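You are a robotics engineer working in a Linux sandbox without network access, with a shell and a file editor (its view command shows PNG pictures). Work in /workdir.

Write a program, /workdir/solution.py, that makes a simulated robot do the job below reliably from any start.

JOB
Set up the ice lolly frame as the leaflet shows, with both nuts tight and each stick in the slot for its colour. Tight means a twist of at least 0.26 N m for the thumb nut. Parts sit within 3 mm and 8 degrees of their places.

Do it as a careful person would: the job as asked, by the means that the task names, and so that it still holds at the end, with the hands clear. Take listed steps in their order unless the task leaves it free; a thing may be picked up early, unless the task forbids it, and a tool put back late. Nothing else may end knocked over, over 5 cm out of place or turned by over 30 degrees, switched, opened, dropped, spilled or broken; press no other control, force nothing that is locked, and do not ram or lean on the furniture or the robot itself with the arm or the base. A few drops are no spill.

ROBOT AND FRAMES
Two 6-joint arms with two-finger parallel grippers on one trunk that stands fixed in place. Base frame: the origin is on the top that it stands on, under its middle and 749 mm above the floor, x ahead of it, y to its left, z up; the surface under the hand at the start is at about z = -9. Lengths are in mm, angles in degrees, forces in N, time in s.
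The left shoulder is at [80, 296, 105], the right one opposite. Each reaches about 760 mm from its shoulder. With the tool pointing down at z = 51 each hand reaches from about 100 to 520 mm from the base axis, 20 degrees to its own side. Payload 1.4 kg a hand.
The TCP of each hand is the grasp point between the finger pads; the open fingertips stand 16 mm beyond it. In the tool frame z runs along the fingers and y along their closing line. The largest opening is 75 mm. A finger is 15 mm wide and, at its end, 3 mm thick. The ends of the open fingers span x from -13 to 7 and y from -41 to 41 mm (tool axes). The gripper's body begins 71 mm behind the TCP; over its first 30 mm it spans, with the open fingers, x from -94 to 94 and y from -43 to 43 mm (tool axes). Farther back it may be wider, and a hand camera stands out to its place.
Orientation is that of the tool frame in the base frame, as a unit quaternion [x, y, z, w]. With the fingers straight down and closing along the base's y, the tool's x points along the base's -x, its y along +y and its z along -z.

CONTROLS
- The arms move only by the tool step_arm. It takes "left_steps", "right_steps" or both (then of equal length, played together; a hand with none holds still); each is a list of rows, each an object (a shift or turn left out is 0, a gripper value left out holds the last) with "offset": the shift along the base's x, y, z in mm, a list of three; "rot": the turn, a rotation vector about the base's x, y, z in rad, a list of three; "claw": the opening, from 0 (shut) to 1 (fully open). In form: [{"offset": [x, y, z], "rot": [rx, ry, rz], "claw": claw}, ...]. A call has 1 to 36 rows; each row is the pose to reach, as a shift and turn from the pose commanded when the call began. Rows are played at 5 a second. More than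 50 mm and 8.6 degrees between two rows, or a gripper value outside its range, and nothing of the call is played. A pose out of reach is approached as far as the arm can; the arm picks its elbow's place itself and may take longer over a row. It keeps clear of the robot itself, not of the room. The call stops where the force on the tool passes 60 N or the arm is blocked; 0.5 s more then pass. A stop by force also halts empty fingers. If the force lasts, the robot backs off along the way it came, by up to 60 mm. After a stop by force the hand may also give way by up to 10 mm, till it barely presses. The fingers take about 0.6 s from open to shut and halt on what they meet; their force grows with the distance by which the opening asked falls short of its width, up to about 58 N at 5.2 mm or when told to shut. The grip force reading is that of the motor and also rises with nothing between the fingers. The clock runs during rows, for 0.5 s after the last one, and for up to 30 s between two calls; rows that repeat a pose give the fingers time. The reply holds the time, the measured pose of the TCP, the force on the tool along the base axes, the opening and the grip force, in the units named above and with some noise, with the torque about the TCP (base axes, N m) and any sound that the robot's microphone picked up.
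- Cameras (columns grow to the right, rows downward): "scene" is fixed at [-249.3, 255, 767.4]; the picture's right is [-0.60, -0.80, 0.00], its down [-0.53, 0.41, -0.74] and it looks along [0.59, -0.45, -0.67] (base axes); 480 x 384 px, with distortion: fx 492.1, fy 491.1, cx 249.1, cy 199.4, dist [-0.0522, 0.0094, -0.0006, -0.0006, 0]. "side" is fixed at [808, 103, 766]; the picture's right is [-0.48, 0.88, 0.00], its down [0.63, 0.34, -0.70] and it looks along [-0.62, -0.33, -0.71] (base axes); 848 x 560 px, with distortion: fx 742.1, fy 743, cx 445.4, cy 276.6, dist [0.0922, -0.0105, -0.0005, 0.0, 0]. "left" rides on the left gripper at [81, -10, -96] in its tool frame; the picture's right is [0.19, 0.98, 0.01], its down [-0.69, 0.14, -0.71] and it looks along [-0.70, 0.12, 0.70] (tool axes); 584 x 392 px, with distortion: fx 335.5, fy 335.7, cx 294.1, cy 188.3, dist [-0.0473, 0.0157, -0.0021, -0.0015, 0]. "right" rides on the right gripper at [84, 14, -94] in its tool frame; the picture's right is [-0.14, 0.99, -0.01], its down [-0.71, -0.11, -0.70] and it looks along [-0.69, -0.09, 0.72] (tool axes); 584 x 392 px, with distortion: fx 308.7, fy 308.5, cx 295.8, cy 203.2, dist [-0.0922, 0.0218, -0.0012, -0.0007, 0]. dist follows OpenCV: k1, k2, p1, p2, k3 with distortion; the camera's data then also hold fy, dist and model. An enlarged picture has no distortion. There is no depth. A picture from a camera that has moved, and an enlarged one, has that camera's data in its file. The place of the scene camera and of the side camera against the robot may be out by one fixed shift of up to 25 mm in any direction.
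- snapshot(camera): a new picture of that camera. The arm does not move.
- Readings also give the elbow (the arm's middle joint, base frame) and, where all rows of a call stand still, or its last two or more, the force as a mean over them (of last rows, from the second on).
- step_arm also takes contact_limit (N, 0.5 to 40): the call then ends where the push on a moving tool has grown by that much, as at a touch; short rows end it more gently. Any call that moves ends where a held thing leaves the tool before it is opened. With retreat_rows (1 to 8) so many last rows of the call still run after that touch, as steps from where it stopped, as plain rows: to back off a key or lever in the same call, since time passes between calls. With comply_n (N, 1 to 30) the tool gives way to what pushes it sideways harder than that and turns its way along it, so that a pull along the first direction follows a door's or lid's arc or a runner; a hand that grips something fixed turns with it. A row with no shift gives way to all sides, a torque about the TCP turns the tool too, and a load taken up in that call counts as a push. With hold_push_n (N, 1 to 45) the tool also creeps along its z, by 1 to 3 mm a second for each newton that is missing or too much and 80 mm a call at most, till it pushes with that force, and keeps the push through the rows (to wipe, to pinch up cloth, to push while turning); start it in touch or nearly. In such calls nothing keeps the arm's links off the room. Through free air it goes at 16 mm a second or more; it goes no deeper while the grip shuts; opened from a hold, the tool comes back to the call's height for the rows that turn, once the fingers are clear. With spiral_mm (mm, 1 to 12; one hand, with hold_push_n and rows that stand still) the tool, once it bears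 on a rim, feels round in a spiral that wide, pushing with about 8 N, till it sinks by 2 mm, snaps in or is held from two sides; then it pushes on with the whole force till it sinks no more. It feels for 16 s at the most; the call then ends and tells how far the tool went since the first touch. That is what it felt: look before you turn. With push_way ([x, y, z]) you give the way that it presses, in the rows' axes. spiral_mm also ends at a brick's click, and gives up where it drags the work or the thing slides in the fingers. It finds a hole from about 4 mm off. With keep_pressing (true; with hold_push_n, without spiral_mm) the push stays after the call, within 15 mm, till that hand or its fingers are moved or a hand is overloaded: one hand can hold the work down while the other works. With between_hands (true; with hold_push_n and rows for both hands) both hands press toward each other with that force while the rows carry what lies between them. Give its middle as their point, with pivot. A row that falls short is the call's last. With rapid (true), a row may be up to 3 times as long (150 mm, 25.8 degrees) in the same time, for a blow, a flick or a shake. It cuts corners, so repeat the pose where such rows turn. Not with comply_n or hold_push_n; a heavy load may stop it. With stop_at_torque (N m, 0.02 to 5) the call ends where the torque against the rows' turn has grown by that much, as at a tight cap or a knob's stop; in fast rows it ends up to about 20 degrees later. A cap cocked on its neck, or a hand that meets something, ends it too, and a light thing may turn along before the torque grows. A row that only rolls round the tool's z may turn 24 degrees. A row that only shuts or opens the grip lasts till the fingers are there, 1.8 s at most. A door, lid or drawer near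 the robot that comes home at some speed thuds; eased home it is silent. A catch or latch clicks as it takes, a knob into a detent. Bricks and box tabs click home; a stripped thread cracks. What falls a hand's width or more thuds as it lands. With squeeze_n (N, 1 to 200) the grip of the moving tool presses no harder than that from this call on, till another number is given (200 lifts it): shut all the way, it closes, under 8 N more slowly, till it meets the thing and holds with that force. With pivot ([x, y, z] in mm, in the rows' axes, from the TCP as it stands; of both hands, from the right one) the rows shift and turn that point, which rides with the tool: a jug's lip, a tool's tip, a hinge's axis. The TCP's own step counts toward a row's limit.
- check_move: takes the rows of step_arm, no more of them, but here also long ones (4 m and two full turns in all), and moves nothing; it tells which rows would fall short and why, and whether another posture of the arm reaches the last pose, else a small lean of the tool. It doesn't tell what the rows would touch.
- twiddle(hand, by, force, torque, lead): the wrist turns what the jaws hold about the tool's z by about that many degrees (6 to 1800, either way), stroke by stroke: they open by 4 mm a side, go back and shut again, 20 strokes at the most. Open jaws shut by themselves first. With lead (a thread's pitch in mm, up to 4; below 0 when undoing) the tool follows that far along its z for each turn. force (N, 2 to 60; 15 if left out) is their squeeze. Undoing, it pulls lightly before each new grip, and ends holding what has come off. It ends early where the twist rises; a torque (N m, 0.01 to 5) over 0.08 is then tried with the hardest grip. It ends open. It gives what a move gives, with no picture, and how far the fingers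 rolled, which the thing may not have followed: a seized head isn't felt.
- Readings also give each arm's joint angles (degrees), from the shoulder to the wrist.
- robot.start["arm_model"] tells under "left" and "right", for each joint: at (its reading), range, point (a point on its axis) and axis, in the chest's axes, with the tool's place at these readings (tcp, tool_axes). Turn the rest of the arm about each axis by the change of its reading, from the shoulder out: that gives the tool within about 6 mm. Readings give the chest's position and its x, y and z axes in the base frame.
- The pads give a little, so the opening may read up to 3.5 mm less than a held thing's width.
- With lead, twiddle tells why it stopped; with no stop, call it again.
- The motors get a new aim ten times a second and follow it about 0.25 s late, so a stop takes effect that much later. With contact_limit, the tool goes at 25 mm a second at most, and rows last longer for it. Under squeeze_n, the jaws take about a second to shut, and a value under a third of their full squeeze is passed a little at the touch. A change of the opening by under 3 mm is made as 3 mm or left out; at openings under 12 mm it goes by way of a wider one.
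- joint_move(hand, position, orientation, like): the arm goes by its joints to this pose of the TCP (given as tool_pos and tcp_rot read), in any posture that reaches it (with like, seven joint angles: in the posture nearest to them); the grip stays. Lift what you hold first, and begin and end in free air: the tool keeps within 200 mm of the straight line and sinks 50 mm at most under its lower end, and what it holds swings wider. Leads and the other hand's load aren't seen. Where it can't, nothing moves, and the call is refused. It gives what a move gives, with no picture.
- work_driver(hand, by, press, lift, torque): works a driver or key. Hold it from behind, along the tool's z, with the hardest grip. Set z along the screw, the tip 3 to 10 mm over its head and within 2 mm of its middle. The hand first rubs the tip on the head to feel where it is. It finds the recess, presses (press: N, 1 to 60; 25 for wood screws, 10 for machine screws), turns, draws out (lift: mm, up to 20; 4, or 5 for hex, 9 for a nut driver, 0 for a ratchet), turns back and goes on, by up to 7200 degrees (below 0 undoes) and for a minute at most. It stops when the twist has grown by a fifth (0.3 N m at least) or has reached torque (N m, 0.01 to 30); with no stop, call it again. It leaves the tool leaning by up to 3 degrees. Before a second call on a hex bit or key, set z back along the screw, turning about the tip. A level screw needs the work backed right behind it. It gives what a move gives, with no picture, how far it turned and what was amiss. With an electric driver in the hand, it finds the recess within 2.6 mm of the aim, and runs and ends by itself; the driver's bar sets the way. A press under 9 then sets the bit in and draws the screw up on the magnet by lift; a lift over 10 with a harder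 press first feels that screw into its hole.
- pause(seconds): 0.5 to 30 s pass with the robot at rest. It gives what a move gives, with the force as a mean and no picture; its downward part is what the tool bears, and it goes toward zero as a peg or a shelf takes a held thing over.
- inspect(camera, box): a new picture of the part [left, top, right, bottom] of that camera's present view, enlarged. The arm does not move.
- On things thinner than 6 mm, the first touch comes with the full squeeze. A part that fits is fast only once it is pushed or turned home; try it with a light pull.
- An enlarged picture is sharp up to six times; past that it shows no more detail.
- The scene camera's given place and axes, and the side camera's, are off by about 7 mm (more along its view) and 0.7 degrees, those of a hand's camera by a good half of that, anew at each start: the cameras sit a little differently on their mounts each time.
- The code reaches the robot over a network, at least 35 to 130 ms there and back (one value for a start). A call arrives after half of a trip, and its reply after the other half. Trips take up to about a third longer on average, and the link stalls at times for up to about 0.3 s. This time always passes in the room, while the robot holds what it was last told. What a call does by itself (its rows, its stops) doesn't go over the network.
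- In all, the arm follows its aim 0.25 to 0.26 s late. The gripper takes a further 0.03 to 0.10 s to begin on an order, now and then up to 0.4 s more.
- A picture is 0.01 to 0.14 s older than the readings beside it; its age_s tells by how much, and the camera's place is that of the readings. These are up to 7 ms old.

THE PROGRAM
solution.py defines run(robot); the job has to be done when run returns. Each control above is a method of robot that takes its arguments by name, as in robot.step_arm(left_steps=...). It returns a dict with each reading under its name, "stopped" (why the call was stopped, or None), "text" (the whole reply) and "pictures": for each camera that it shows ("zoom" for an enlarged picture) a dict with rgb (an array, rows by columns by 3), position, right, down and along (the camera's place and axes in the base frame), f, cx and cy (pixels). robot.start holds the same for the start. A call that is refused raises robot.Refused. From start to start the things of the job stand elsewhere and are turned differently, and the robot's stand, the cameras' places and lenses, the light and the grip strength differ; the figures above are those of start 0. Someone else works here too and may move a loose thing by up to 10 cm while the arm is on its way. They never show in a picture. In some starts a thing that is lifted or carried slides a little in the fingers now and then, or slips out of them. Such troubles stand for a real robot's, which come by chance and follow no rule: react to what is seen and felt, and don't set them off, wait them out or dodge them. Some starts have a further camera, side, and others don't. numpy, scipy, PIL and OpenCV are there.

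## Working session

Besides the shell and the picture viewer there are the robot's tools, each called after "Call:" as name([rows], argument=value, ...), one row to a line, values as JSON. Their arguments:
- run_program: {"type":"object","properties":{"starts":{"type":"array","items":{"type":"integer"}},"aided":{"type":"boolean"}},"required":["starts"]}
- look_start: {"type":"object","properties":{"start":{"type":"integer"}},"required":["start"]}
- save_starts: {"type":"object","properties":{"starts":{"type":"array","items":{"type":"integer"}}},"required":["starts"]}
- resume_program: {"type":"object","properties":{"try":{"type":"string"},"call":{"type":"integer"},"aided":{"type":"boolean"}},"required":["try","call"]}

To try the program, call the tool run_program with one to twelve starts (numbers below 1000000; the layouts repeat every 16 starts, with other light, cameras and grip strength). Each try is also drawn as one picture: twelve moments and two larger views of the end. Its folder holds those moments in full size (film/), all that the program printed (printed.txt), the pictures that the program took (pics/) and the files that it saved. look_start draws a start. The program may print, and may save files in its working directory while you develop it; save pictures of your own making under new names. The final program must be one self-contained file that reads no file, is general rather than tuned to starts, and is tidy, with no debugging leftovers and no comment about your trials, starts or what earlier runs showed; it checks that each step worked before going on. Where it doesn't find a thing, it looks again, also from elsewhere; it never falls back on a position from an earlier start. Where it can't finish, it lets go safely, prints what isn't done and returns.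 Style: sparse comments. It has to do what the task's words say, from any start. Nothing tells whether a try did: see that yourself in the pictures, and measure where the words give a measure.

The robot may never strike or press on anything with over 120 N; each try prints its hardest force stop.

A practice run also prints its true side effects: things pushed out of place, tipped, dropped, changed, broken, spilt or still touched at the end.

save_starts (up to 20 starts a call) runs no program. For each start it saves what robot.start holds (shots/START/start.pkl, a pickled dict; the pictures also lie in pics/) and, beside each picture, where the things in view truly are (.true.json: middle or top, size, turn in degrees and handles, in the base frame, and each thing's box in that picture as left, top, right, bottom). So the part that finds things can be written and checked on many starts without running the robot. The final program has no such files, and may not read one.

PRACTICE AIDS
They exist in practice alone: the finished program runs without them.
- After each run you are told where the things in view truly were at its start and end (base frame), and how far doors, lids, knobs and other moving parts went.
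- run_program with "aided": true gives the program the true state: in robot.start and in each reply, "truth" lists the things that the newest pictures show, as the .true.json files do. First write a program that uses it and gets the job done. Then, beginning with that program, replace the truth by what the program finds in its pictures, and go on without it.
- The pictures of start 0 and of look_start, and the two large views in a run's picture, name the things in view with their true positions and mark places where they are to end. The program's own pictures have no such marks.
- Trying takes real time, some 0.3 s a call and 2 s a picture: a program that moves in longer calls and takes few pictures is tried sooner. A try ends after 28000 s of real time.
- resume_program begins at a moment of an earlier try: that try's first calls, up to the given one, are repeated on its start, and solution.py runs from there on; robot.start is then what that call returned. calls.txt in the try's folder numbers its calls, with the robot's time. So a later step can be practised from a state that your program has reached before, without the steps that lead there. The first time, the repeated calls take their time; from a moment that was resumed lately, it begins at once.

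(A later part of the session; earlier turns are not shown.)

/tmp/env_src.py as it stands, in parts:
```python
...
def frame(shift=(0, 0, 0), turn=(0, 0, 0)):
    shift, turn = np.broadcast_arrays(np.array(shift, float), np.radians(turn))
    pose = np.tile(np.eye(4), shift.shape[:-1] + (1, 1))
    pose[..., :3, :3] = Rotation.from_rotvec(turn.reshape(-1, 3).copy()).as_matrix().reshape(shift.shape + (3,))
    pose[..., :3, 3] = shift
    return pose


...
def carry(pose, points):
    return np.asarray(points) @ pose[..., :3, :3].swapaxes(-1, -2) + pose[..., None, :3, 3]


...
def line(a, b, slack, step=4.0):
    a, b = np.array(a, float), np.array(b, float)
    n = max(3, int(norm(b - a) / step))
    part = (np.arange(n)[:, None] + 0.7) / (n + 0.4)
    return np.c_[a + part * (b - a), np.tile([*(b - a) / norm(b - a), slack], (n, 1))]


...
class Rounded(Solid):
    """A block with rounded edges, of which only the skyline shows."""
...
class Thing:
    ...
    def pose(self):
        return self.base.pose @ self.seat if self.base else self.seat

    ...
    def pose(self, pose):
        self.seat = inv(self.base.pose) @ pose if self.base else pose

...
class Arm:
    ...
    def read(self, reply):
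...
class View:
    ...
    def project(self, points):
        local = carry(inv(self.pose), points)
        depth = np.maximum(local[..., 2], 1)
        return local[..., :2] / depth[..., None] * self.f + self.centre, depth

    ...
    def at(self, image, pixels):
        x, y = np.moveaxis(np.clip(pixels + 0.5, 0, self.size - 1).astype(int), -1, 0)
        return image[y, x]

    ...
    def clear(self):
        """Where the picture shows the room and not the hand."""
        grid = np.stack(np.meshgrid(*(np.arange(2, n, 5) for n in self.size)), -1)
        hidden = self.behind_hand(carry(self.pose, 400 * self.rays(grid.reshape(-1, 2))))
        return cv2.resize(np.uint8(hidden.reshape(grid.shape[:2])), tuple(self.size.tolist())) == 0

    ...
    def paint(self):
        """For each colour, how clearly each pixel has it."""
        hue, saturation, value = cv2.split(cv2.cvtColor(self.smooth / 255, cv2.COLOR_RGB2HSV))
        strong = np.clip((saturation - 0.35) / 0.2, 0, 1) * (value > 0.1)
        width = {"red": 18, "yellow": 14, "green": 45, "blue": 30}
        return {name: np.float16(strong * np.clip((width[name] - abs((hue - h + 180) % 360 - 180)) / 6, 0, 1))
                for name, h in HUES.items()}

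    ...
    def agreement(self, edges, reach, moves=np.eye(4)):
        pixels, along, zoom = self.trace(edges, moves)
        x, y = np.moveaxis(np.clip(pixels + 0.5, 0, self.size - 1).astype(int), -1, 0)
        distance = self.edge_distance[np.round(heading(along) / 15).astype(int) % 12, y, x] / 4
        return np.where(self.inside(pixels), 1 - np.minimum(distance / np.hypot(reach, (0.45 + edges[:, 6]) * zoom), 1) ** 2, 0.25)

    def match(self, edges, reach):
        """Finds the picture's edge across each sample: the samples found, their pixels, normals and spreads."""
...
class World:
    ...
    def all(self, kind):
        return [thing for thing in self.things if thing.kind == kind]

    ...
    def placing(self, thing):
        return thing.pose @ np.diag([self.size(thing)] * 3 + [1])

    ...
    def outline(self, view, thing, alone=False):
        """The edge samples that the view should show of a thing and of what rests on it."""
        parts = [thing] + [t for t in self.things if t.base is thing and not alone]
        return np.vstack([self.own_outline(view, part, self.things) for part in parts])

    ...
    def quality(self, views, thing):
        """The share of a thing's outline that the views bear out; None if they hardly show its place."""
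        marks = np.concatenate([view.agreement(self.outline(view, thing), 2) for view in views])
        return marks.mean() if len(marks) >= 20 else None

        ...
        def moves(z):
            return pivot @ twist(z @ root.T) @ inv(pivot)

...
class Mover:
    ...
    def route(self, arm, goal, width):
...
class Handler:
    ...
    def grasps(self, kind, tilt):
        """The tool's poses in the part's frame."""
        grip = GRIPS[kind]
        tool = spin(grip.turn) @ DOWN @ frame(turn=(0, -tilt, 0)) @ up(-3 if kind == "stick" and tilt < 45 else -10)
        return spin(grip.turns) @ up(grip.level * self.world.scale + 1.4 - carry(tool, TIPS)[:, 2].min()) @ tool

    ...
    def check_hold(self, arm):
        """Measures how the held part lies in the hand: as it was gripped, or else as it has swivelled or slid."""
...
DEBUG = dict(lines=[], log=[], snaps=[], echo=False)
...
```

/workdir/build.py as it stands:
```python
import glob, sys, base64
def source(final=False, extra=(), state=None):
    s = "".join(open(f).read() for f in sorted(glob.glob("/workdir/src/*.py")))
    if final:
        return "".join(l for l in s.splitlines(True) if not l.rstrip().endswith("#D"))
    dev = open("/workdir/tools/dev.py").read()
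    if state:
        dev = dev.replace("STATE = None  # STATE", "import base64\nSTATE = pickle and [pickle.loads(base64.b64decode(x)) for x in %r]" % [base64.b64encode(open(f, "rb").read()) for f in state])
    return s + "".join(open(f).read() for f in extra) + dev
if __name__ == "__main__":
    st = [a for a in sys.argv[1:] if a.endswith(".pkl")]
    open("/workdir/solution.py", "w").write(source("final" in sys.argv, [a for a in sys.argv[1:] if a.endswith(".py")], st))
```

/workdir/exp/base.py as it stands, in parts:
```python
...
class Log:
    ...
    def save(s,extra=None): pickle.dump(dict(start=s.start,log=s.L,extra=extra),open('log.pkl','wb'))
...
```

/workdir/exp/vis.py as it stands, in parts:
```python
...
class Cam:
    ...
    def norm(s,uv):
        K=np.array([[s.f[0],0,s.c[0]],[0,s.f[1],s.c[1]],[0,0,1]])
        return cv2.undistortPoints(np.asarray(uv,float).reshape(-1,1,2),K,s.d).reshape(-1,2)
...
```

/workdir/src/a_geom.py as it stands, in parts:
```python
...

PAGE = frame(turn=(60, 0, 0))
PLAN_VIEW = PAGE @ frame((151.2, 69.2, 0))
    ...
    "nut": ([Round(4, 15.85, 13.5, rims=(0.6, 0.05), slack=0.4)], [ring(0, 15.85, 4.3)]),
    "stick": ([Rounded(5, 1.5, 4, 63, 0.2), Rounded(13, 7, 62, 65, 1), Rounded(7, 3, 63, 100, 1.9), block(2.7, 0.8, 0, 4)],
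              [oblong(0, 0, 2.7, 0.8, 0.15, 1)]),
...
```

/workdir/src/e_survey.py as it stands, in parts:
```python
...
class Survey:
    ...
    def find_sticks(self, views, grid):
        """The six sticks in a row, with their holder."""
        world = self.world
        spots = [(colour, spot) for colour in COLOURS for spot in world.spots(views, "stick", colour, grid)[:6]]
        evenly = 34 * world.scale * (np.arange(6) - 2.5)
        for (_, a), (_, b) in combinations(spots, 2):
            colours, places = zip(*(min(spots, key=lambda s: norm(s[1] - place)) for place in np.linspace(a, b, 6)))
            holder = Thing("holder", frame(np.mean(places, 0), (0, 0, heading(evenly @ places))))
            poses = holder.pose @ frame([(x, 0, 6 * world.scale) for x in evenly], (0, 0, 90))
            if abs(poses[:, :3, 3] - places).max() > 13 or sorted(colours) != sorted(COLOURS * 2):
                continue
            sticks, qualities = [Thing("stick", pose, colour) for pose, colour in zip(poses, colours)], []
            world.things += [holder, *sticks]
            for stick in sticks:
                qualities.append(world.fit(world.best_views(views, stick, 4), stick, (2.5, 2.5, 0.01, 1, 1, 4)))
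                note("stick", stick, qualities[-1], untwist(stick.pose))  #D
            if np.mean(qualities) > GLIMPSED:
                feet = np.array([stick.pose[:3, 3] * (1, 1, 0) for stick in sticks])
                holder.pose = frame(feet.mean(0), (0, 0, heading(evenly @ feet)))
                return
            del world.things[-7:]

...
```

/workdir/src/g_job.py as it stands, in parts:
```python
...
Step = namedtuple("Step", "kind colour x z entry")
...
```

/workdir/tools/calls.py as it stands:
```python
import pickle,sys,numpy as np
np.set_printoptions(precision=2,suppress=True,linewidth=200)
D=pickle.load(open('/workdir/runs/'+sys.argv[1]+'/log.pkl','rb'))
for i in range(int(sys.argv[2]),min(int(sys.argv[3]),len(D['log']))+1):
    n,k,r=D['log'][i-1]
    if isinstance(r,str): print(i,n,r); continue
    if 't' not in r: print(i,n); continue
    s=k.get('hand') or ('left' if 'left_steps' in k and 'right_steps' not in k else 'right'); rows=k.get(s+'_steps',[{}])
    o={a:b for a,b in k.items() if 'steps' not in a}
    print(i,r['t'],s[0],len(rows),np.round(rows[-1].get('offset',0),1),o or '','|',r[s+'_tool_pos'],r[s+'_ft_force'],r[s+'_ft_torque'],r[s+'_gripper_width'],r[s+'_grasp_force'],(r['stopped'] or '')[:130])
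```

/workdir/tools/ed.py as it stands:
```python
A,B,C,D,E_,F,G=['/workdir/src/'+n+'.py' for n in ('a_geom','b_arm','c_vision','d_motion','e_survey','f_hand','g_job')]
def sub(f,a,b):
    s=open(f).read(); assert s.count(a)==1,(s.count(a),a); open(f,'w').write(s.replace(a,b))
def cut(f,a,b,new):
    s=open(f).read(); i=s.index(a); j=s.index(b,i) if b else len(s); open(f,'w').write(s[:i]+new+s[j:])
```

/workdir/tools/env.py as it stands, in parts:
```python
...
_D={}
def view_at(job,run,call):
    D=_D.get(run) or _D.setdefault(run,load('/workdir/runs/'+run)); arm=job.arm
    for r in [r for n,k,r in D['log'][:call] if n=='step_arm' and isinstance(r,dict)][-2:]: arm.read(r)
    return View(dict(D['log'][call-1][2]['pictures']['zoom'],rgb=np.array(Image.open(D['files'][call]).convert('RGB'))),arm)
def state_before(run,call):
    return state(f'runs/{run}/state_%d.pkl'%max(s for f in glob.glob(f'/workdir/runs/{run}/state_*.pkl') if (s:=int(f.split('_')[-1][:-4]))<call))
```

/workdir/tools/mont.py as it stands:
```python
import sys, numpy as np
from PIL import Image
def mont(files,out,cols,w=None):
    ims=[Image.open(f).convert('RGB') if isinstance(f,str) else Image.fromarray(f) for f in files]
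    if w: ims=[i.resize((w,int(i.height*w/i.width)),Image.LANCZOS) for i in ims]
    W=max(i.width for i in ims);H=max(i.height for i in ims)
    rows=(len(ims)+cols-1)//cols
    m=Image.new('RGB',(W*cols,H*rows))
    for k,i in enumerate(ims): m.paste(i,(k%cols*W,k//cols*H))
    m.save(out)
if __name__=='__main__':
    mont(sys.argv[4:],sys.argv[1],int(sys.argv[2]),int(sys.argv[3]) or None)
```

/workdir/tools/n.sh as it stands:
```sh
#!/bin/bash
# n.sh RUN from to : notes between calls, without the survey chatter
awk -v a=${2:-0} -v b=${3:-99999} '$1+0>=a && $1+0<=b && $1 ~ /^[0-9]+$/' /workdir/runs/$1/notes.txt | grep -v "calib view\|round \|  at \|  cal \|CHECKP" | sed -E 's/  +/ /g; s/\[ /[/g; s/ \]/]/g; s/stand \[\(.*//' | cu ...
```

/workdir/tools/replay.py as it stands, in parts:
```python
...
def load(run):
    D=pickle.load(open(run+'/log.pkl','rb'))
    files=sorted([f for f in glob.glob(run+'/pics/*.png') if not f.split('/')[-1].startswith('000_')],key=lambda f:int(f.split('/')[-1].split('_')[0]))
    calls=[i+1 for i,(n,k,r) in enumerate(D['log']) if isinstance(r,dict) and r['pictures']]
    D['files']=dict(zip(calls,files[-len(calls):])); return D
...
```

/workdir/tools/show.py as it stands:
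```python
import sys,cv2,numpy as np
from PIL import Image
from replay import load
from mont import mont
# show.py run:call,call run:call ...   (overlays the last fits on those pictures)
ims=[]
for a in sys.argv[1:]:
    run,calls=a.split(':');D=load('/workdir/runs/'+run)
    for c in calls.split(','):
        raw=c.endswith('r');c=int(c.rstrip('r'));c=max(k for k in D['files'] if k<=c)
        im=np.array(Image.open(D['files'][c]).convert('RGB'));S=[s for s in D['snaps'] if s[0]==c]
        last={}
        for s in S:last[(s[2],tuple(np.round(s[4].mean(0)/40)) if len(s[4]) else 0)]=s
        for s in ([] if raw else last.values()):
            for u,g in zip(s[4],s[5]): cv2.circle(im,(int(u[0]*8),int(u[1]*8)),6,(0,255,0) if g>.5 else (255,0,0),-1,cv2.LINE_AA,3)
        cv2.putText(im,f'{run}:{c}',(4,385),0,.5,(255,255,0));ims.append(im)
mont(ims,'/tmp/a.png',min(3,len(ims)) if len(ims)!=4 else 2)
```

```bash
cd /workdir; tools/n.sh 036_start129 521 773 170 | grep -vE "stopped right|settle|attempt|hold" | head -90
```

```text
522 tighten 6.00 10.75 [-3.9 -1.4 16. -0.42 0.26 0.52] -0.71 2.49
524 tighten 9.00 11.75 [-3.2 -1. 19.2 -0.25 0.2 0.61] -0.73 2.72
525 reached 0.56 None
540 measured 0.73 [0.2 -0.98 -0. -0. 0.02 -0.06] [0.04 0.02 0.01 0.01 0.01 0.01]
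540 STEP Step(kind='stick', colour='red', x=np.float64(-105.0), z=39, entry=101) [0.0, 0.51, 0.0, 0.48]
540 pick red stick right [251.05 -416.29 5.79 -0.85 -0.61 92.39] tilt 30.00
542 sight red stick 0.94 [0.42 0.05 -0.07 0.17 -0.31 2.05]
544 sight red stick 0.94 [-0.67 -0.27 -0.07 0.04 -0.01 0.01]
546 sight red stick 0.86 [0.46 0.03 -0.15 0.59 -0.25 -0.79]
548 shut 12.90 [0.05 -0.49 -0. 0.04 -0.14 0.13] [-0.14 -0.43 0.64 -0.02 -0.01 0.01]
553 stand 0.90 [1.13 -0.47 0.02 -0. -0.01 -0.01] [0.26 0.34 0.39 0.02 0.02 0.02]
560 entered [-0.78 0.16 -11.86 -0.78 0.16 -11.86] [-1.2 0.2 -1.5 -0.01 0. 0.02]
561 down [-1.47 -0.64 0.06 0. 0.32 -0.15] [1.4 0.6 1.9 -0.03 0.02 0.]
564 seated 0.97 [-0.01 -0.04 -0.28 -0.01 0.31 0.02]
564 TRUE red stick [330.0, -71.0, 81.0] -87.00 tilt 0 [33.0, 130.0] off [-0.8 5.4 -4.7] 
564 STEP Step(kind='stick', colour='green', x=np.float64(-63.0), z=39, entry=101) [0.0, 0.56, 0.0, 0.54]
564 pick green stick right [317.65 -410.94 5.79 -1.29 -1.55 94.52] tilt 20.00
566 sight green stick 0.89 [-0.21 0.3 -0.03 1.78 0.1 -0.66]
568 sight green stick 0.88 [0.48 -0.05 -0.06 -0.13 0.07 -0.27]
570 sight green stick 0.90 [-1.25 0.5 -0.08 0.02 0.49 -0.31]
572 shut 13.20 [-0.5 -0.11 0.04 0.17 0.17 -0.06] [-0.38 -0.07 -0.16 0.06 0. 0.03]
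577 stand 0.91 [-0.49 -0.61 -0.23 -0. -0.01 -0.01] [0.05 0.19 0.27 0.02 0.02 0.02]
584 entered [0.12 2.05 -12.83 0.12 2.05 -12.83] [5.1 1.9 2.5 0.02 0.05 0.06]
585 down [0.07 0.76 0.35 0.18 -0.2 0.12] [0. 0.5 0.6 0. 0.02 0.05]
588 seated 0.94 [-0.58 -0.22 -0.28 -0.03 0.21 -0.17]
588 TRUE green stick [332.0, -112.0, 81.0] -87.00 tilt 0 [33.0, 130.0] off [-0.4 5.6 -4.4] 
588 STEP Step(kind='stick', colour='yellow', x=np.float64(-21.0), z=39, entry=101) [0.0, 0.54, 0.0, 0.56]
588 pick yellow stick right [415.63 -403.9 5.79 -1.6 -1.16 95.57] tilt 20.00
590 sight yellow stick 0.91 [0.18 0.8 -0.05 1.36 -0.25 -1.7]
592 sight yellow stick 0.89 [0.45 -0.39 -0.05 0.07 0.03 0.36]
594 sight yellow stick 0.84 [-1.34 0.57 -0. 0.3 1.08 0.4]
595 shut 12.90 [-0.03 -0.83 0.11 -0.86 -0.13 0.63] [-0.33 -0.11 0.78 0.03 0.01 -0.01]
600 stand 0.94 [-0.87 0.45 -0.04 -0. -0. -0.] [0.06 0.28 0.37 0.02 0.02 0.02]
606 entered [-0.24 0.27 -0.82 -0.24 0.27 -0.82] [-0.3 -0.1 0.7 -0.02 0. -0.01]
612 entered [-0.26 -0.55 -1.74 -0.26 -0.55 -1.74] [-1. -0.1 -1. 0.02 -0.04 0.01]
619 entered [0.56 1.56 -1.66 0.56 1.56 -1.66] [-2.3 -1.3 -1.5 -0.02 -0.01 -0.03]
625 entered [-0.49 0.92 -1.91 -0.49 0.92 -1.91] [-5. -1.8 -3. 0.07 0.02 0.]
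630 entered [0.52 -0.86 -1.63 0.52 -0.86 -1.63] [0.4 -0.1 1.2 -0.03 0.06 0.01]
636 entered [-0.67 0.65 -1.99 -0.67 0.65 -1.99] [-2.9 -0.7 -2.3 -0.02 -0.03 0.03]
636 TROUBLE Trouble the yellow stick does not go in
649 measured 0.63 [-0.81 -0.43 0. 0. -0. -0.03] [0.02 0.03 0.01 0.01 0.01 0.01]
652 stand 0.89 [0.03 -0.65 -0.61 0. -0.01 -0.01] [0.04 0.09 0.17 0.02 0.02 0.02]
658 entered [-0.52 0.83 -1.59 -0.52 0.83 -1.59] [-2.5 -1.3 -1. -0.03 -0.01 0.]
663 entered [0.28 0.35 -1.56 0.28 0.35 -1.56] [-0.5 -1.1 1.5 -0.04 0.04 -0.02]
669 entered [0.78 0.44 -1.45 0.78 0.44 -1.45] [-1.9 -1.7 -1.3 0.04 -0.05 -0.03]
674 entered [-1.04 0.81 -1.62 -1.04 0.81 -1.62] [-5.1 -2.1 -3.3 0.07 0.01 -0.02]
681 entered [0. -0.4 -1.39 0. -0.4 -1.39] [-0.7 -1.2 -1. 0.05 0.01 -0.02]
686 entered [0.65 0.56 -1.63 0.65 0.56 -1.63] [-2.8 -1.1 -0.4 -0.03 0.05 0.01]
686 TROUBLE Trouble the yellow stick does not go in
699 measured 0.76 [0.23 -1.13 0. 0. 0.01 -0.15] [0.03 0.03 0.01 0.01 0.01 0.01]
702 stand 0.85 [-0.31 -1.44 -0.24 0. 0. -0.] [0.04 0.08 0.16 0.02 0.02 0.02]
708 entered [-0.45 1.07 -1.75 -0.45 1.07 -1.75] [-3.3 -1.8 -2.3 0.02 0.02 0.04]
714 entered [-0.62 -0.38 -1.9 -0.62 -0.38 -1.9] [-2.4 -1.1 -1.5 -0.01 -0.02 -0.02]
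719 entered [-0.32 -0.14 -1.74 -0.32 -0.14 -1.74] [-3.4 -1.9 -1.1 -0.01 -0.01 0.01]
725 entered [0.1 0.5 -2. 0.1 0.5 -2.] [-2.4 -1.7 -1. -0.03 0. -0.02]
730 entered [0.22 1. -1.4 0.22 1. -1.4] [-2.2 -1.3 -2. 0.03 0.04 0.04]
735 entered [0.02 -0.07 -1.66 0.02 -0.07 -1.66] [-2.9 -1.2 -1.3 0.01 -0.02 -0.01]
735 TROUBLE Trouble the yellow stick does not go in
739 set down [413.69 -403.89 32.08 -0.94 1.25 94.7] [-5.7 2.3 -0.7 -0.01 0. -0.02]
753 measured 0.71 [-0.49 -0.82 -0. 0. -0. 0.11] [0.03 0.03 0.01 0.01 0.01 0.01]
759 seated 0.56 [0.49 0.33 -2.58 -1.6 0.73 2.31]
759 TRUE green stick [332.0, -112.0, 81.0] -87.00 tilt 0 [33.0, 130.0] off [-2.5 45.5 -2.4] 
763 again yellow stick 120 6 []
767 again yellow stick 120 16 [0.75, 0.46, 0.75, 0.75, 0.75]
773 close 0.84 [377.1 -367.22 5.39 69.71 68.87 68.87]
773 TRUE yellow stick [428.0, -361.0, 2.0] -90.00 tilt 89 [-5.0, 9.0] off [2.6 6.9 -3.3] 
773 STEP Step(kind='stick', colour='yellow', x=np.float64(-21.0), z=39, entry=101) [0.0, 0.57, 0.0, 0.0]
773 pick yellow stick right [383.02 -406.75 5.79 -1.67 -1. 95.76] tilt 20.00
```

```bash
cd /workdir; python3 tools/show.py 036_start129:786,789,792,797,802r,821r
```

```text
(no output)
```

View /tmp/a.png

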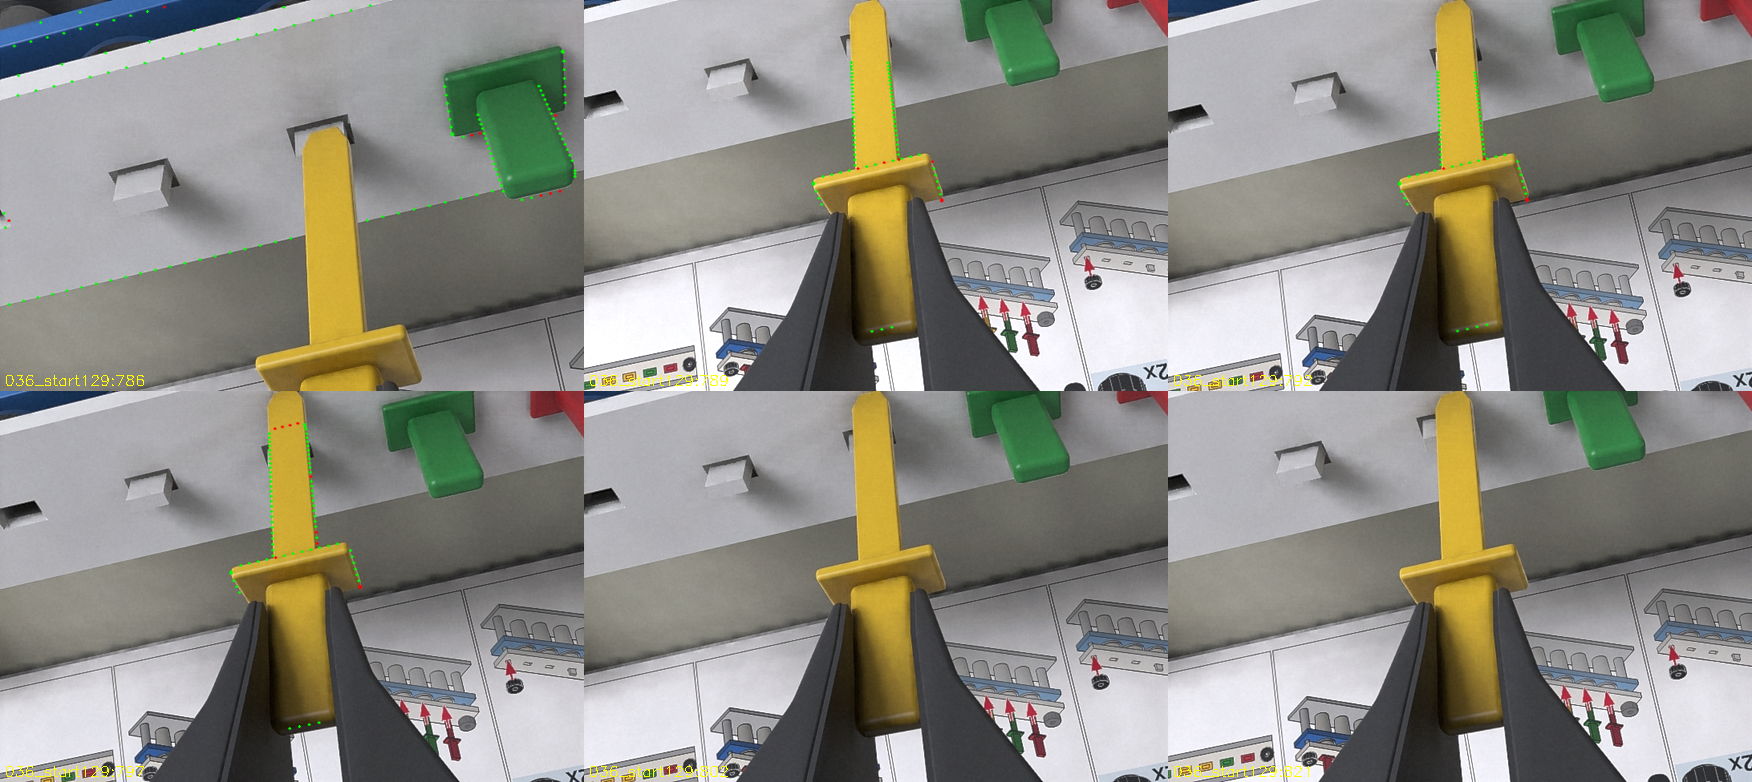

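```bash
cd /workdir; tools/n.sh 036_start129 595 612 170 | grep hold; cat > tools/moves.py <<'EOF'
import sys,pickle
# moves.py RUN name : when a thing's true place changed
L=pickle.load(open(f'/workdir/runs/{sys.argv[1]}/log.pkl','rb'))['log']; last=None
for i,(n,k,r) in enumerate(L,1):
    if isinstance(r,dict) and n!='step_arm':
        for t in r.get('truth',[]):
            if t['name'].endswith(sys.argv[2]):
                now=(*t['centre'],t['yaw'])
                if last is None or max(abs(a-b) for a,b in zip(now,last))>1.5: print(f'{li if last else 0}->{i}',now); last=now
                li=i
EOF
for r in 129 125 131 132; do echo $r; python3 tools/moves.py 036_start$r stand; done; python3 tools/calls.py 036_start129 820 834 | cut -c1-220;  python3 tools/show.py 036_start129:597,599,603,783,785,551
```

```text
597 hold yellow stick 12.90 [0.81 0.75 0.8] [-0.41 0.16 -0.97 0.56 -0.06 -0.66] 
599 hold yellow stick 12.90 [0.74 0.73 0.72] [-0.02 0.48 -1.33 0.95 -0.02 -0.4] 
603 hold yellow stick 12.90 [0.72 0.79 0.81] [0.35 -0.18 -2.99 -0.54 -6.15 -1.24] SLID
606 hold yellow stick 12.60 [0.87 0.85 0.82] [0.32 0.08 0.04 -0.04 -0.02 -0.18] 
608 hold yellow stick 12.60 [0.83 0.86 0.85] [-0.63 -0.06 -0.04 -0.67 -3.73 -0.12] SLID
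612 hold yellow stick 12.60 [0.84 0.82 0.78] [0.04 0.22 -0.08 -0.05 -0.01 -0.1] 
129
0->1 (336.0, -172.0, 51.0, -87.0)
821->824 (334.0, -145.0, 51.0, -88.0)
125
0->1 (290.0, -187.0, 54.0, -91.0)
74->77 (291.0, -177.0, 54.0, -91.0)
131
0->1 (353.0, 108.0, 48.0, -106.0)
78->83 (352.0, 113.0, 48.0, -106.0)
132
0->1 (286.0, -254.0, 53.0, -101.0)
533->535 (288.0, -255.0, 53.0, -101.0)
535->537 (290.0, -256.0, 53.0, -101.0)
537->539 (293.0, -257.0, 53.0, -103.0)
820 1284.1 r 10 [  0.2   0.4 -14.1] {'contact_limit': 11} | [339.5, -149.9, 178.9] [-1.3, -0.9, -0.6] [-0.02, 0.01, 0.03] 12.9 22.7 stopped in row 6 (right hand): the force on the tool changed by as much as was asked; th
821 inspect
822 1285.8 r 2 [ 0.  -0.   8.7]  | [339.9, -149.7, 187.1] [-5.1, -2.0, -2.9] [0.04, -0.01, 0.04] 12.9 22.6 
823 1289.2 r 13 [-83.6 129.2  37.6]  | [256.6, -21.6, 223.5] [1.9, 2.1, 3.0] [-0.09, 0.05, -0.05] 13.2 23.9 
824 inspect
825 inspect
826 1295.4 r 27 [ -16.6 -324.3   83.7]  | [239.7, -344.1, 308.4] [1.1, -1.7, -2.8] [0.02, 0.03, 0.06] 12.9 22.8 
827 inspect
828 inspect
829 1299.9 r 18 [202.4 254.7  26.9]  | [442.0, -91.2, 335.9] [-1.1, -0.4, -0.8] [0.03, 0.0, -0.01] 12.9 22.0 
830 inspect
831 inspect
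832 1302.9 r 11 [-148.6  -77.7  -26.7]  | [293.8, -167.8, 308.2] [0.6, 1.1, 1.7] [0.02, 0.0, 0.02] 12.9 22.4 
833 inspect
834 inspect
```

View /tmp/a.png

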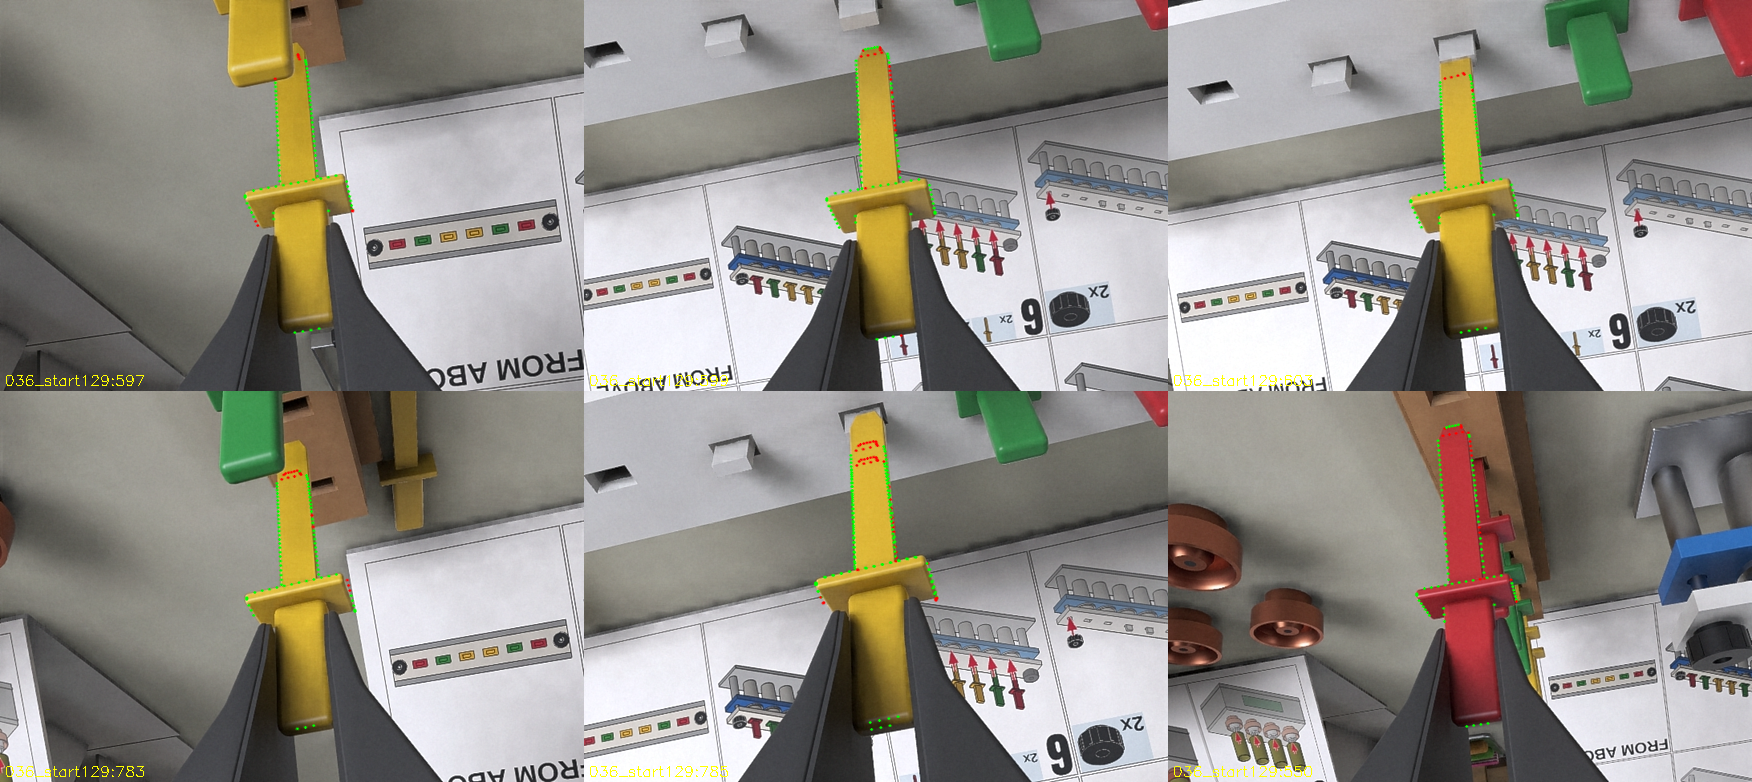

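```bash
cd /workdir; export OMP_NUM_THREADS=1; cat > /tmp/t.py <<'EOF'
import sys; sys.path.append('/workdir/tools')
import cv2,numpy as np,re
from PIL import Image
from replay import load
from mont import mont
ims=[]
for run,idx in (('036_start129',2),('036_start129',1),('036_start130',2),('036_start127',2),('036_start134',0)):
    D=load('/workdir/runs/'+run); s=open(f'/workdir/runs/{run}/notes.txt').read()
    part=s.split("STEP Step(kind='stick'")[1+idx]
    c=int(re.findall(r'(\d+) +hold',part)[1]) if 'hold' in part else None
    if c is None: continue
    im=np.array(Image.open(D['files'][c]).convert('RGB')); S=[s for s in D['snaps'] if s[0]==c][0]
    x0=int(S[4][:,0].mean())-75; k=3
    im=cv2.resize(im[20:370,x0:x0+150],None,fx=k,fy=k,interpolation=cv2.INTER_CUBIC)
    for u,g in zip(S[4],S[5]): cv2.circle(im,(int((u[0]-x0+.5)*k),int((u[1]-20+.5)*k)),2,(0,0,255) if g>.5 else (255,0,255),-1)
    ims.append(im); print(run,c,len(S[4]))
Image.fromarray(np.hstack(ims)).save('/tmp/a.png')
EOF
python3 /tmp/t.py
```

```text
036_start129 599 105
036_start129 576 103
036_start130 593 102
036_start134 557 103
```

View /tmp/a.png

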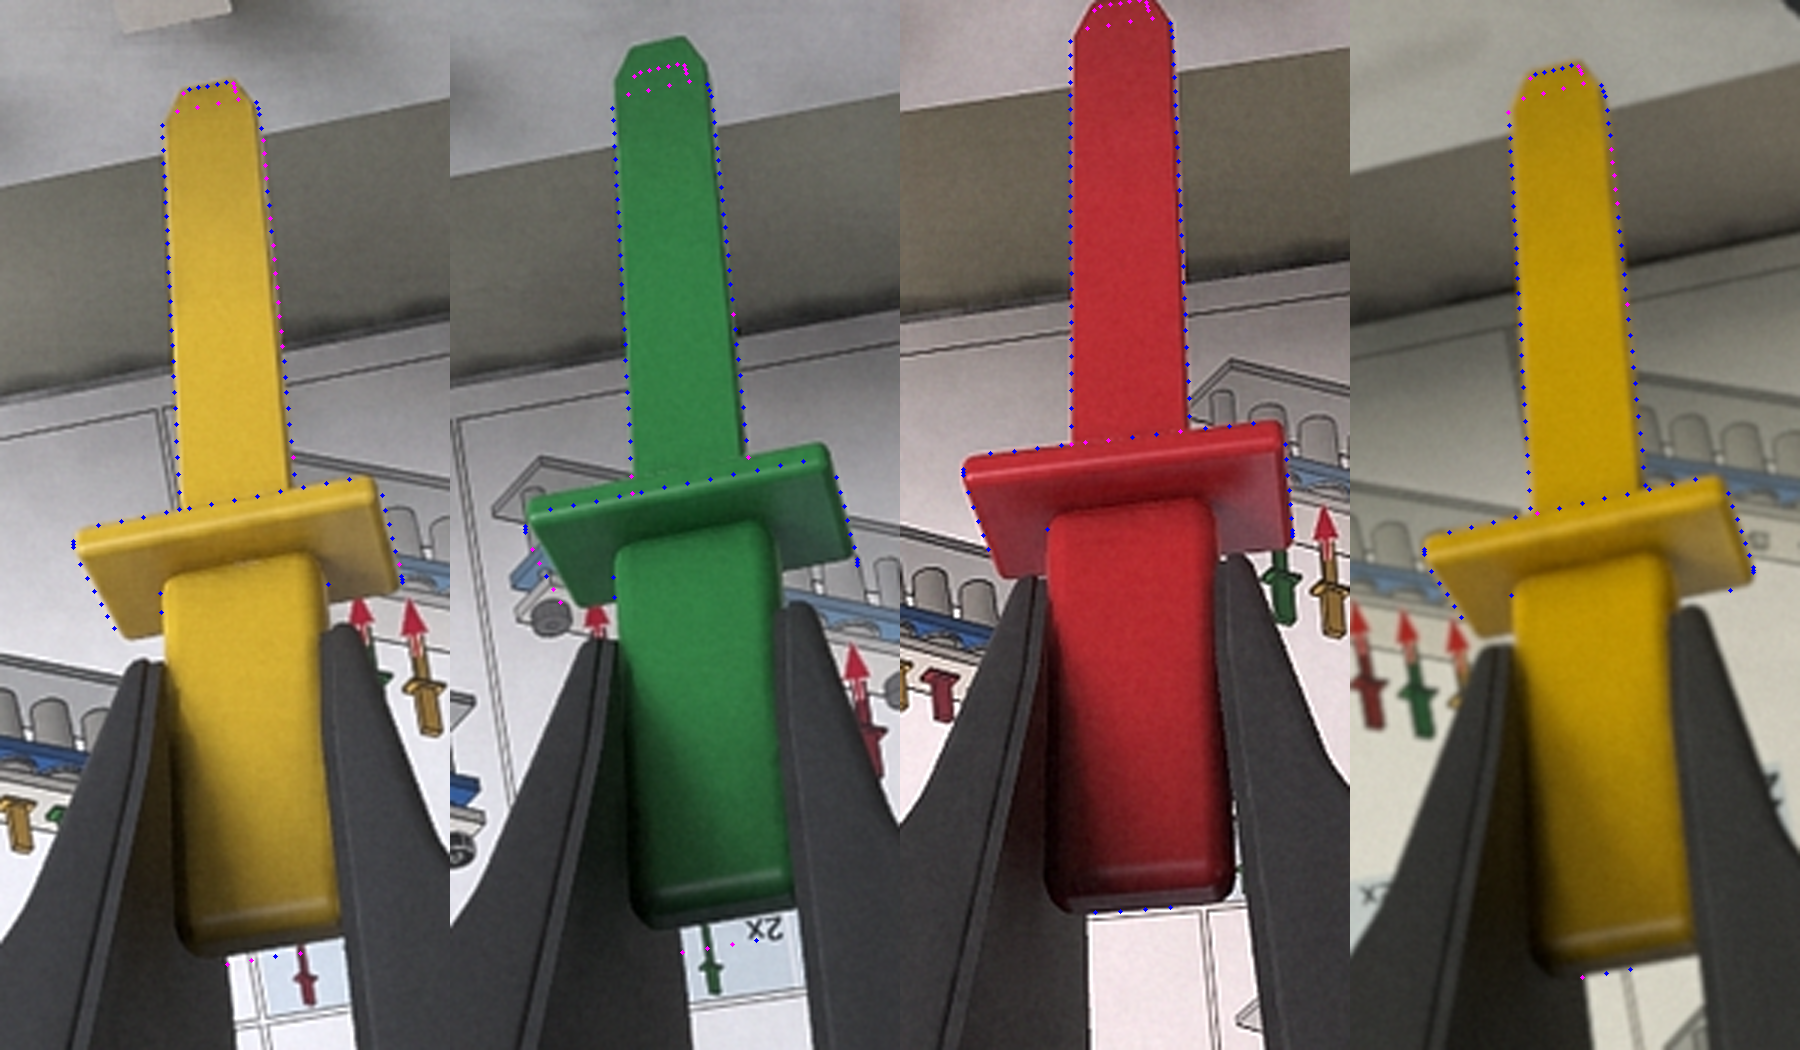

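```bash
cd /workdir; export OMP_NUM_THREADS=1
cat > tools/holds.py <<'EOF'
exec(open('/workdir/tools/env.py').read())
import re
DEBUG['log'].append((0,0,{})); DEBUG['echo']=False
def tip_error(w,v,t):
    """mm by which the coloured blade ends beyond the model's tip, across the blade."""
    zs=np.arange(30,-30,-.25); px,d=v.project(carry(w.placing(t),[(0,0,z) for z in zs]))
    c=v.at(v.paint[t.colour],px)>.5
    if not c[:20].all() or c.all(): return np.nan
    k=np.argmin(c); u=(px[-1]-px[0])/norm(px[-1]-px[0])
    m,d=v.project(carry(w.placing(t),[(0,y,0) for y in (-1.5,1.5)]))
    return (px[k]@u-(m@u).max())*d[0]/v.f
def cases(batches,which=(1,)):
    for b in batches:
        for f in sorted(glob.glob(f'/workdir/runs/{b}*/notes.txt')):
            run=f.split('/')[-2]; s=open(f).read()
            for part in s.split("STEP Step(kind='stick'")[1:]:
                H=re.findall(r'(\d+) +hold (\w+)',part); tl=re.findall(r'tilt (\d+)\.00',part.split(' hold ')[0])
                if len(H)<3: continue
                job=state_before(run,int(H[0][0])); w=job.world; arm=job.arm
                P=np.array(re.findall(r'pick \w+ stick \w+ \[([^\]]*)\]',part.split(' hold ')[0])[-1].split(),float)
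                t=min(w.all('stick'),key=lambda t:norm(t.pose[:2,3]-P[:2]))
                for i in which:
                    v=view_at(job,run,int(H[i][0])); t.base=arm; t.seat=inv(job.handler.grasps('stick',int(tl[-1]))[0])
                    arm.held,arm.gripped=t,t.seat; arm.look=lambda *a,v=v:v
                    yield run,int(H[i][0]),job,v,t
            _D.clear()
if __name__=='__main__':
    E=[]
    for run,c,job,v,t in cases(sys.argv[2:],[int(sys.argv[1])]):
        try: job.handler.check_hold(job.arm)
        except Lost: print('LOST')
        e=tip_error(job.world,v,t); E.append(e)
        if not abs(e)<.9 or 'SLID' in DEBUG['lines'][-1]: print(run,c,'%.1f'%e,DEBUG['lines'][-1][9:])
        DEBUG['snaps'].clear()
    print(len(E),np.nanmedian(E),np.nanpercentile(np.abs(E),[50,90,100]))
EOF
time python3 tools/holds.py 1 036 | tail -30
```

```text
036_start125 603 -0.2  red stick 14.00 [0.78 0.79 0.77] [-1.22  0.25  0.29 -0.44  0.44  0.63] SLID
036_start126 555 1.1  green stick 13.50 [0.81 0.8  0.78] [-0.2   0.75  0.65 -0.51  0.03  0.11] 
036_start126 582 -0.3  yellow stick 13.70 [0.82 0.83 0.76] [ 1.65  0.49 -0.19 -0.31  0.77 -0.34] SLID
036_start127 567 -1.1  green stick 14.40 [0.66 0.64 0.76] [ 0.99 -0.18 -3.43  0.02  2.08 -0.14] SLID
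036_start127 760 -1.3  green stick 14.40 [0.74 0.69 0.67] [ 1.4   0.22 -1.09  0.02 -0.12 -0.01] 
036_start128 579 -0.7  yellow stick 12.90 [0.79 0.82 0.77] [2.44 0.23 0.55 0.59 1.07 0.42] SLID
036_start128 602 -0.6  red stick 12.80 [0.8  0.77 0.82] [ 0.67 -0.05 -2.19  0.23  1.04  0.12] SLID
036_start128 625 -0.6  red stick 12.80 [0.8  0.73 0.82] [ 0.27  0.35 -3.73 -0.23  0.97 -0.3 ] SLID
036_start129 576 -0.8  green stick 12.90 [0.71 0.69 0.73] [ 0.83 -0.47 -3.98 -0.2   1.72 -0.02] SLID
036_start129 599 -0.8  yellow stick 12.90 [0.7  0.73 0.74] [ 1.07  0.02 -2.45  0.08  0.53 -0.52] SLID
036_start129 785 -1.1  yellow stick 12.90 [0.71 0.7  0.56] [ 2.68  0.11 -0.53  0.29 -0.04  0.28] 
036_start130 544 nan  green stick 13.80 [0.9  0.88 0.86] [ 0.27  0.28  0.31  0.22  0.01 -0.22] 
036_start130 713 -1.1  green stick 13.80 [0.8  0.81 0.79] [ 1.2   0.21  0.77  0.44  0.83 -0.04] SLID
036_start131 676 -0.0  yellow stick 12.70 [0.82 0.83 0.77] [ 2.24  0.29 -0.33  0.24  1.01  0.62] SLID
036_start131 749 -0.7  red stick 12.70 [0.81 0.82 0.8 ] [ 1.2  -0.29  0.44 -0.17  1.14  0.12] SLID
036_start132 606 -0.4  red stick 12.70 [0.78 0.79 0.78] [-0.31 -0.28 -0.88 -0.36 -0.73  0.15] SLID
036_start132 651 nan  green stick 12.70 [0.87 0.78 0.75] [ 1.57 -0.27 -0.95 -0.03 -0.07 -0.19] 
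036_start132 684 nan  green stick 12.70 [0.9  0.8  0.77] [ 0.69  0.11 -0.77 -0.19 -0.04  0.09] 
036_start132 708 -0.3  yellow stick 12.70 [0.81 0.84 0.83] [ 0.27 -0.06  0.24  0.55  1.22  0.18] SLID
036_start134 580 -0.6  green stick 13.50 [0.78 0.8  0.78] [ 0.93  0.5  -1.02  0.6   0.85  0.08] SLID
036_start134 614 -0.6  red stick 13.50 [0.76 0.79 0.76] [ 1.   -0.18 -0.01 -0.2   0.84 -0.18] SLID
58 -0.30631504551229716 [0.37 0.81 1.34]
real	0m31.068s
user	0m30.209s
sys	0m0.792s
```

```bash
cd /workdir; export OMP_NUM_THREADS=1; cat > /tmp/e3.py <<'EOF'
import sys; sys.path.append('/workdir/tools')
from ed import *
sub(A,'''PAGE = frame(turn=(60, 0, 0))''','''class Blade(Solid):
    """A flat bar that tapers to a blunt tip, of which only the skyline shows. The tip is sampled more densely."""

    def __init__(self, a, b, length, tip, taper):
        profile = [(-a, length), (-a, taper), (-tip, 0), (tip, 0), (a, taper), (a, length)]
        lines = [line((x0, y, z0), (x1, y, z1), 0.05, step)
                 for (x0, z0), (x1, z1), step in zip(profile, profile[1:], (3, 0.9, 0.45, 0.9, 3)) for y in (-b, b)]
        super().__init__([(x, y, z) for x, z in profile for y in (-b, b)], lines)

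    def edges(self, eye):
        touching = abs(self.fixed[:, :3] @ self.planes[:, :3].T + self.planes[:, 3]) < 0.01
        return self.fixed[(touching & (self.planes @ (*eye, 1) > 0)).sum(1) == 1]


PAGE = frame(turn=(60, 0, 0))''')
cut(A,'    "stick": ([Rounded(5, 1.5','    "holder"','''    "stick": ([Blade(5, 1.5, 63, 3, 6), Rounded(13, 7, 62, 65, 1), Rounded(7, 3, 63, 100, 1.9)], []),
''')
EOF
python3 /tmp/e3.py; cat > /tmp/t.py <<'EOF'
__name__='x'; exec(open('/workdir/tools/holds.py').read())
from collections import defaultdict
R=defaultdict(list); Q=[]; ims=[]
for run,c,job,v,t in cases(['036']):
    w=job.world; job.handler.check_hold(job.arm); Q.append(w.quality([v],t)); DEBUG['snaps'].clear()
    e=w.outline(v,t); found,px,nr,_=v.match(e,3); e=e[found]; now,d=v.project(e[:,:3]); L=carry(inv(w.placing(t)),e[:,:3])
    for p,l,a,n,dd in zip(px,L,now,nr,d):
        x,y,z=l
        name,ref=('end',(0,0,9)) if z<.01 else ('chamfer',(0,0,9)) if abs(x)<4.99 and z<20 else ('blade',(0,0,z)) if z<61.9 else ('flange side',(0,0,63)) if abs(x)>12 else ('flange low',(0,0,63)) if z<63.2 else ('flange high',(0,0,63)) if z<65.1 else ('top',(0,0,80)) if z>98 else ('handle',(0,0,z))
        out=np.sign((a-v.project(carry(w.placing(t),[ref]))[0][0])@n)
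        R[name].append((p-a)@n*out*dd/v.f); R[name+' '+t.colour].append(R[name][-1])
    R['tip'].append(tip_error(w,v,t))
    if len(Q)%12==3:
        e=w.outline(v,t); u=v.project(e[:,:3])[0]; x0=int(u[:,0].mean())-75; k=2.5
        im=cv2.resize(v.rgb[:,x0:x0+150],None,fx=k,fy=k,interpolation=cv2.INTER_CUBIC)
        for a,g in zip(u,v.agreement(e,2)): cv2.circle(im,(int((a[0]-x0+.5)*k),int((a[1]+.5)*k)),2,(0,0,255) if g>.5 else (255,0,255),-1)
        ims.append(im)
for k in sorted(R): print(k,len(R[k]),np.nanpercentile(R[k],[10,50,90]))
print(np.percentile(Q,[0,10,50,90])); Image.fromarray(np.hstack(ims)).save('/tmp/a.png')
EOF
python3 /tmp/t.py
```

```text
blade 2010 [-0.34 -0.11  0.07]
blade green 662 [-0.33 -0.13  0.  ]
blade red 656 [-0.33 -0.11  0.08]
blade yellow 692 [-0.39 -0.05  0.07]
chamfer 775 [-0.1   0.05  0.18]
chamfer green 229 [-0.1   0.06  0.17]
chamfer red 266 [-0.16  0.03  0.17]
chamfer yellow 280 [-0.08  0.06  0.2 ]
end 715 [-0.07 -0.01  0.04]
end green 208 [-0.08 -0.01  0.04]
end red 247 [-0.06 -0.01  0.04]
end yellow 260 [-0.07 -0.01  0.03]
flange high 40 [-0.2  -0.06  0.16]
flange high green 25 [-0.18 -0.07  0.12]
flange high red 9 [-0.16 -0.04  0.16]
flange high yellow 6 [-0.2  -0.    0.24]
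flange low 688 [-0.29  0.    0.2 ]
flange low green 226 [-0.32  0.    0.27]
flange low red 222 [-0.25  0.03  0.2 ]
flange low yellow 240 [-0.27 -0.02  0.13]
flange side 991 [-0.17 -0.01  0.11]
flange side green 332 [-0.18 -0.01  0.12]
flange side red 327 [-0.11  0.01  0.12]
flange side yellow 332 [-0.2  -0.01  0.1 ]
handle 94 [-0.28 -0.12  0.01]
handle green 47 [-0.33 -0.14  0.  ]
handle red 30 [-0.24 -0.12  0.02]
handle yellow 17 [-0.18 -0.12 -0.02]
tip 58 [-0.45  0.03  0.29]
top 228 [-0.22  0.    0.22]
top green 74 [-0.13  0.01  0.21]
top red 75 [-0.15  0.03  0.26]
top yellow 79 [-0.26 -0.02  0.08]
[0.82 0.86 0.91 0.94]
```

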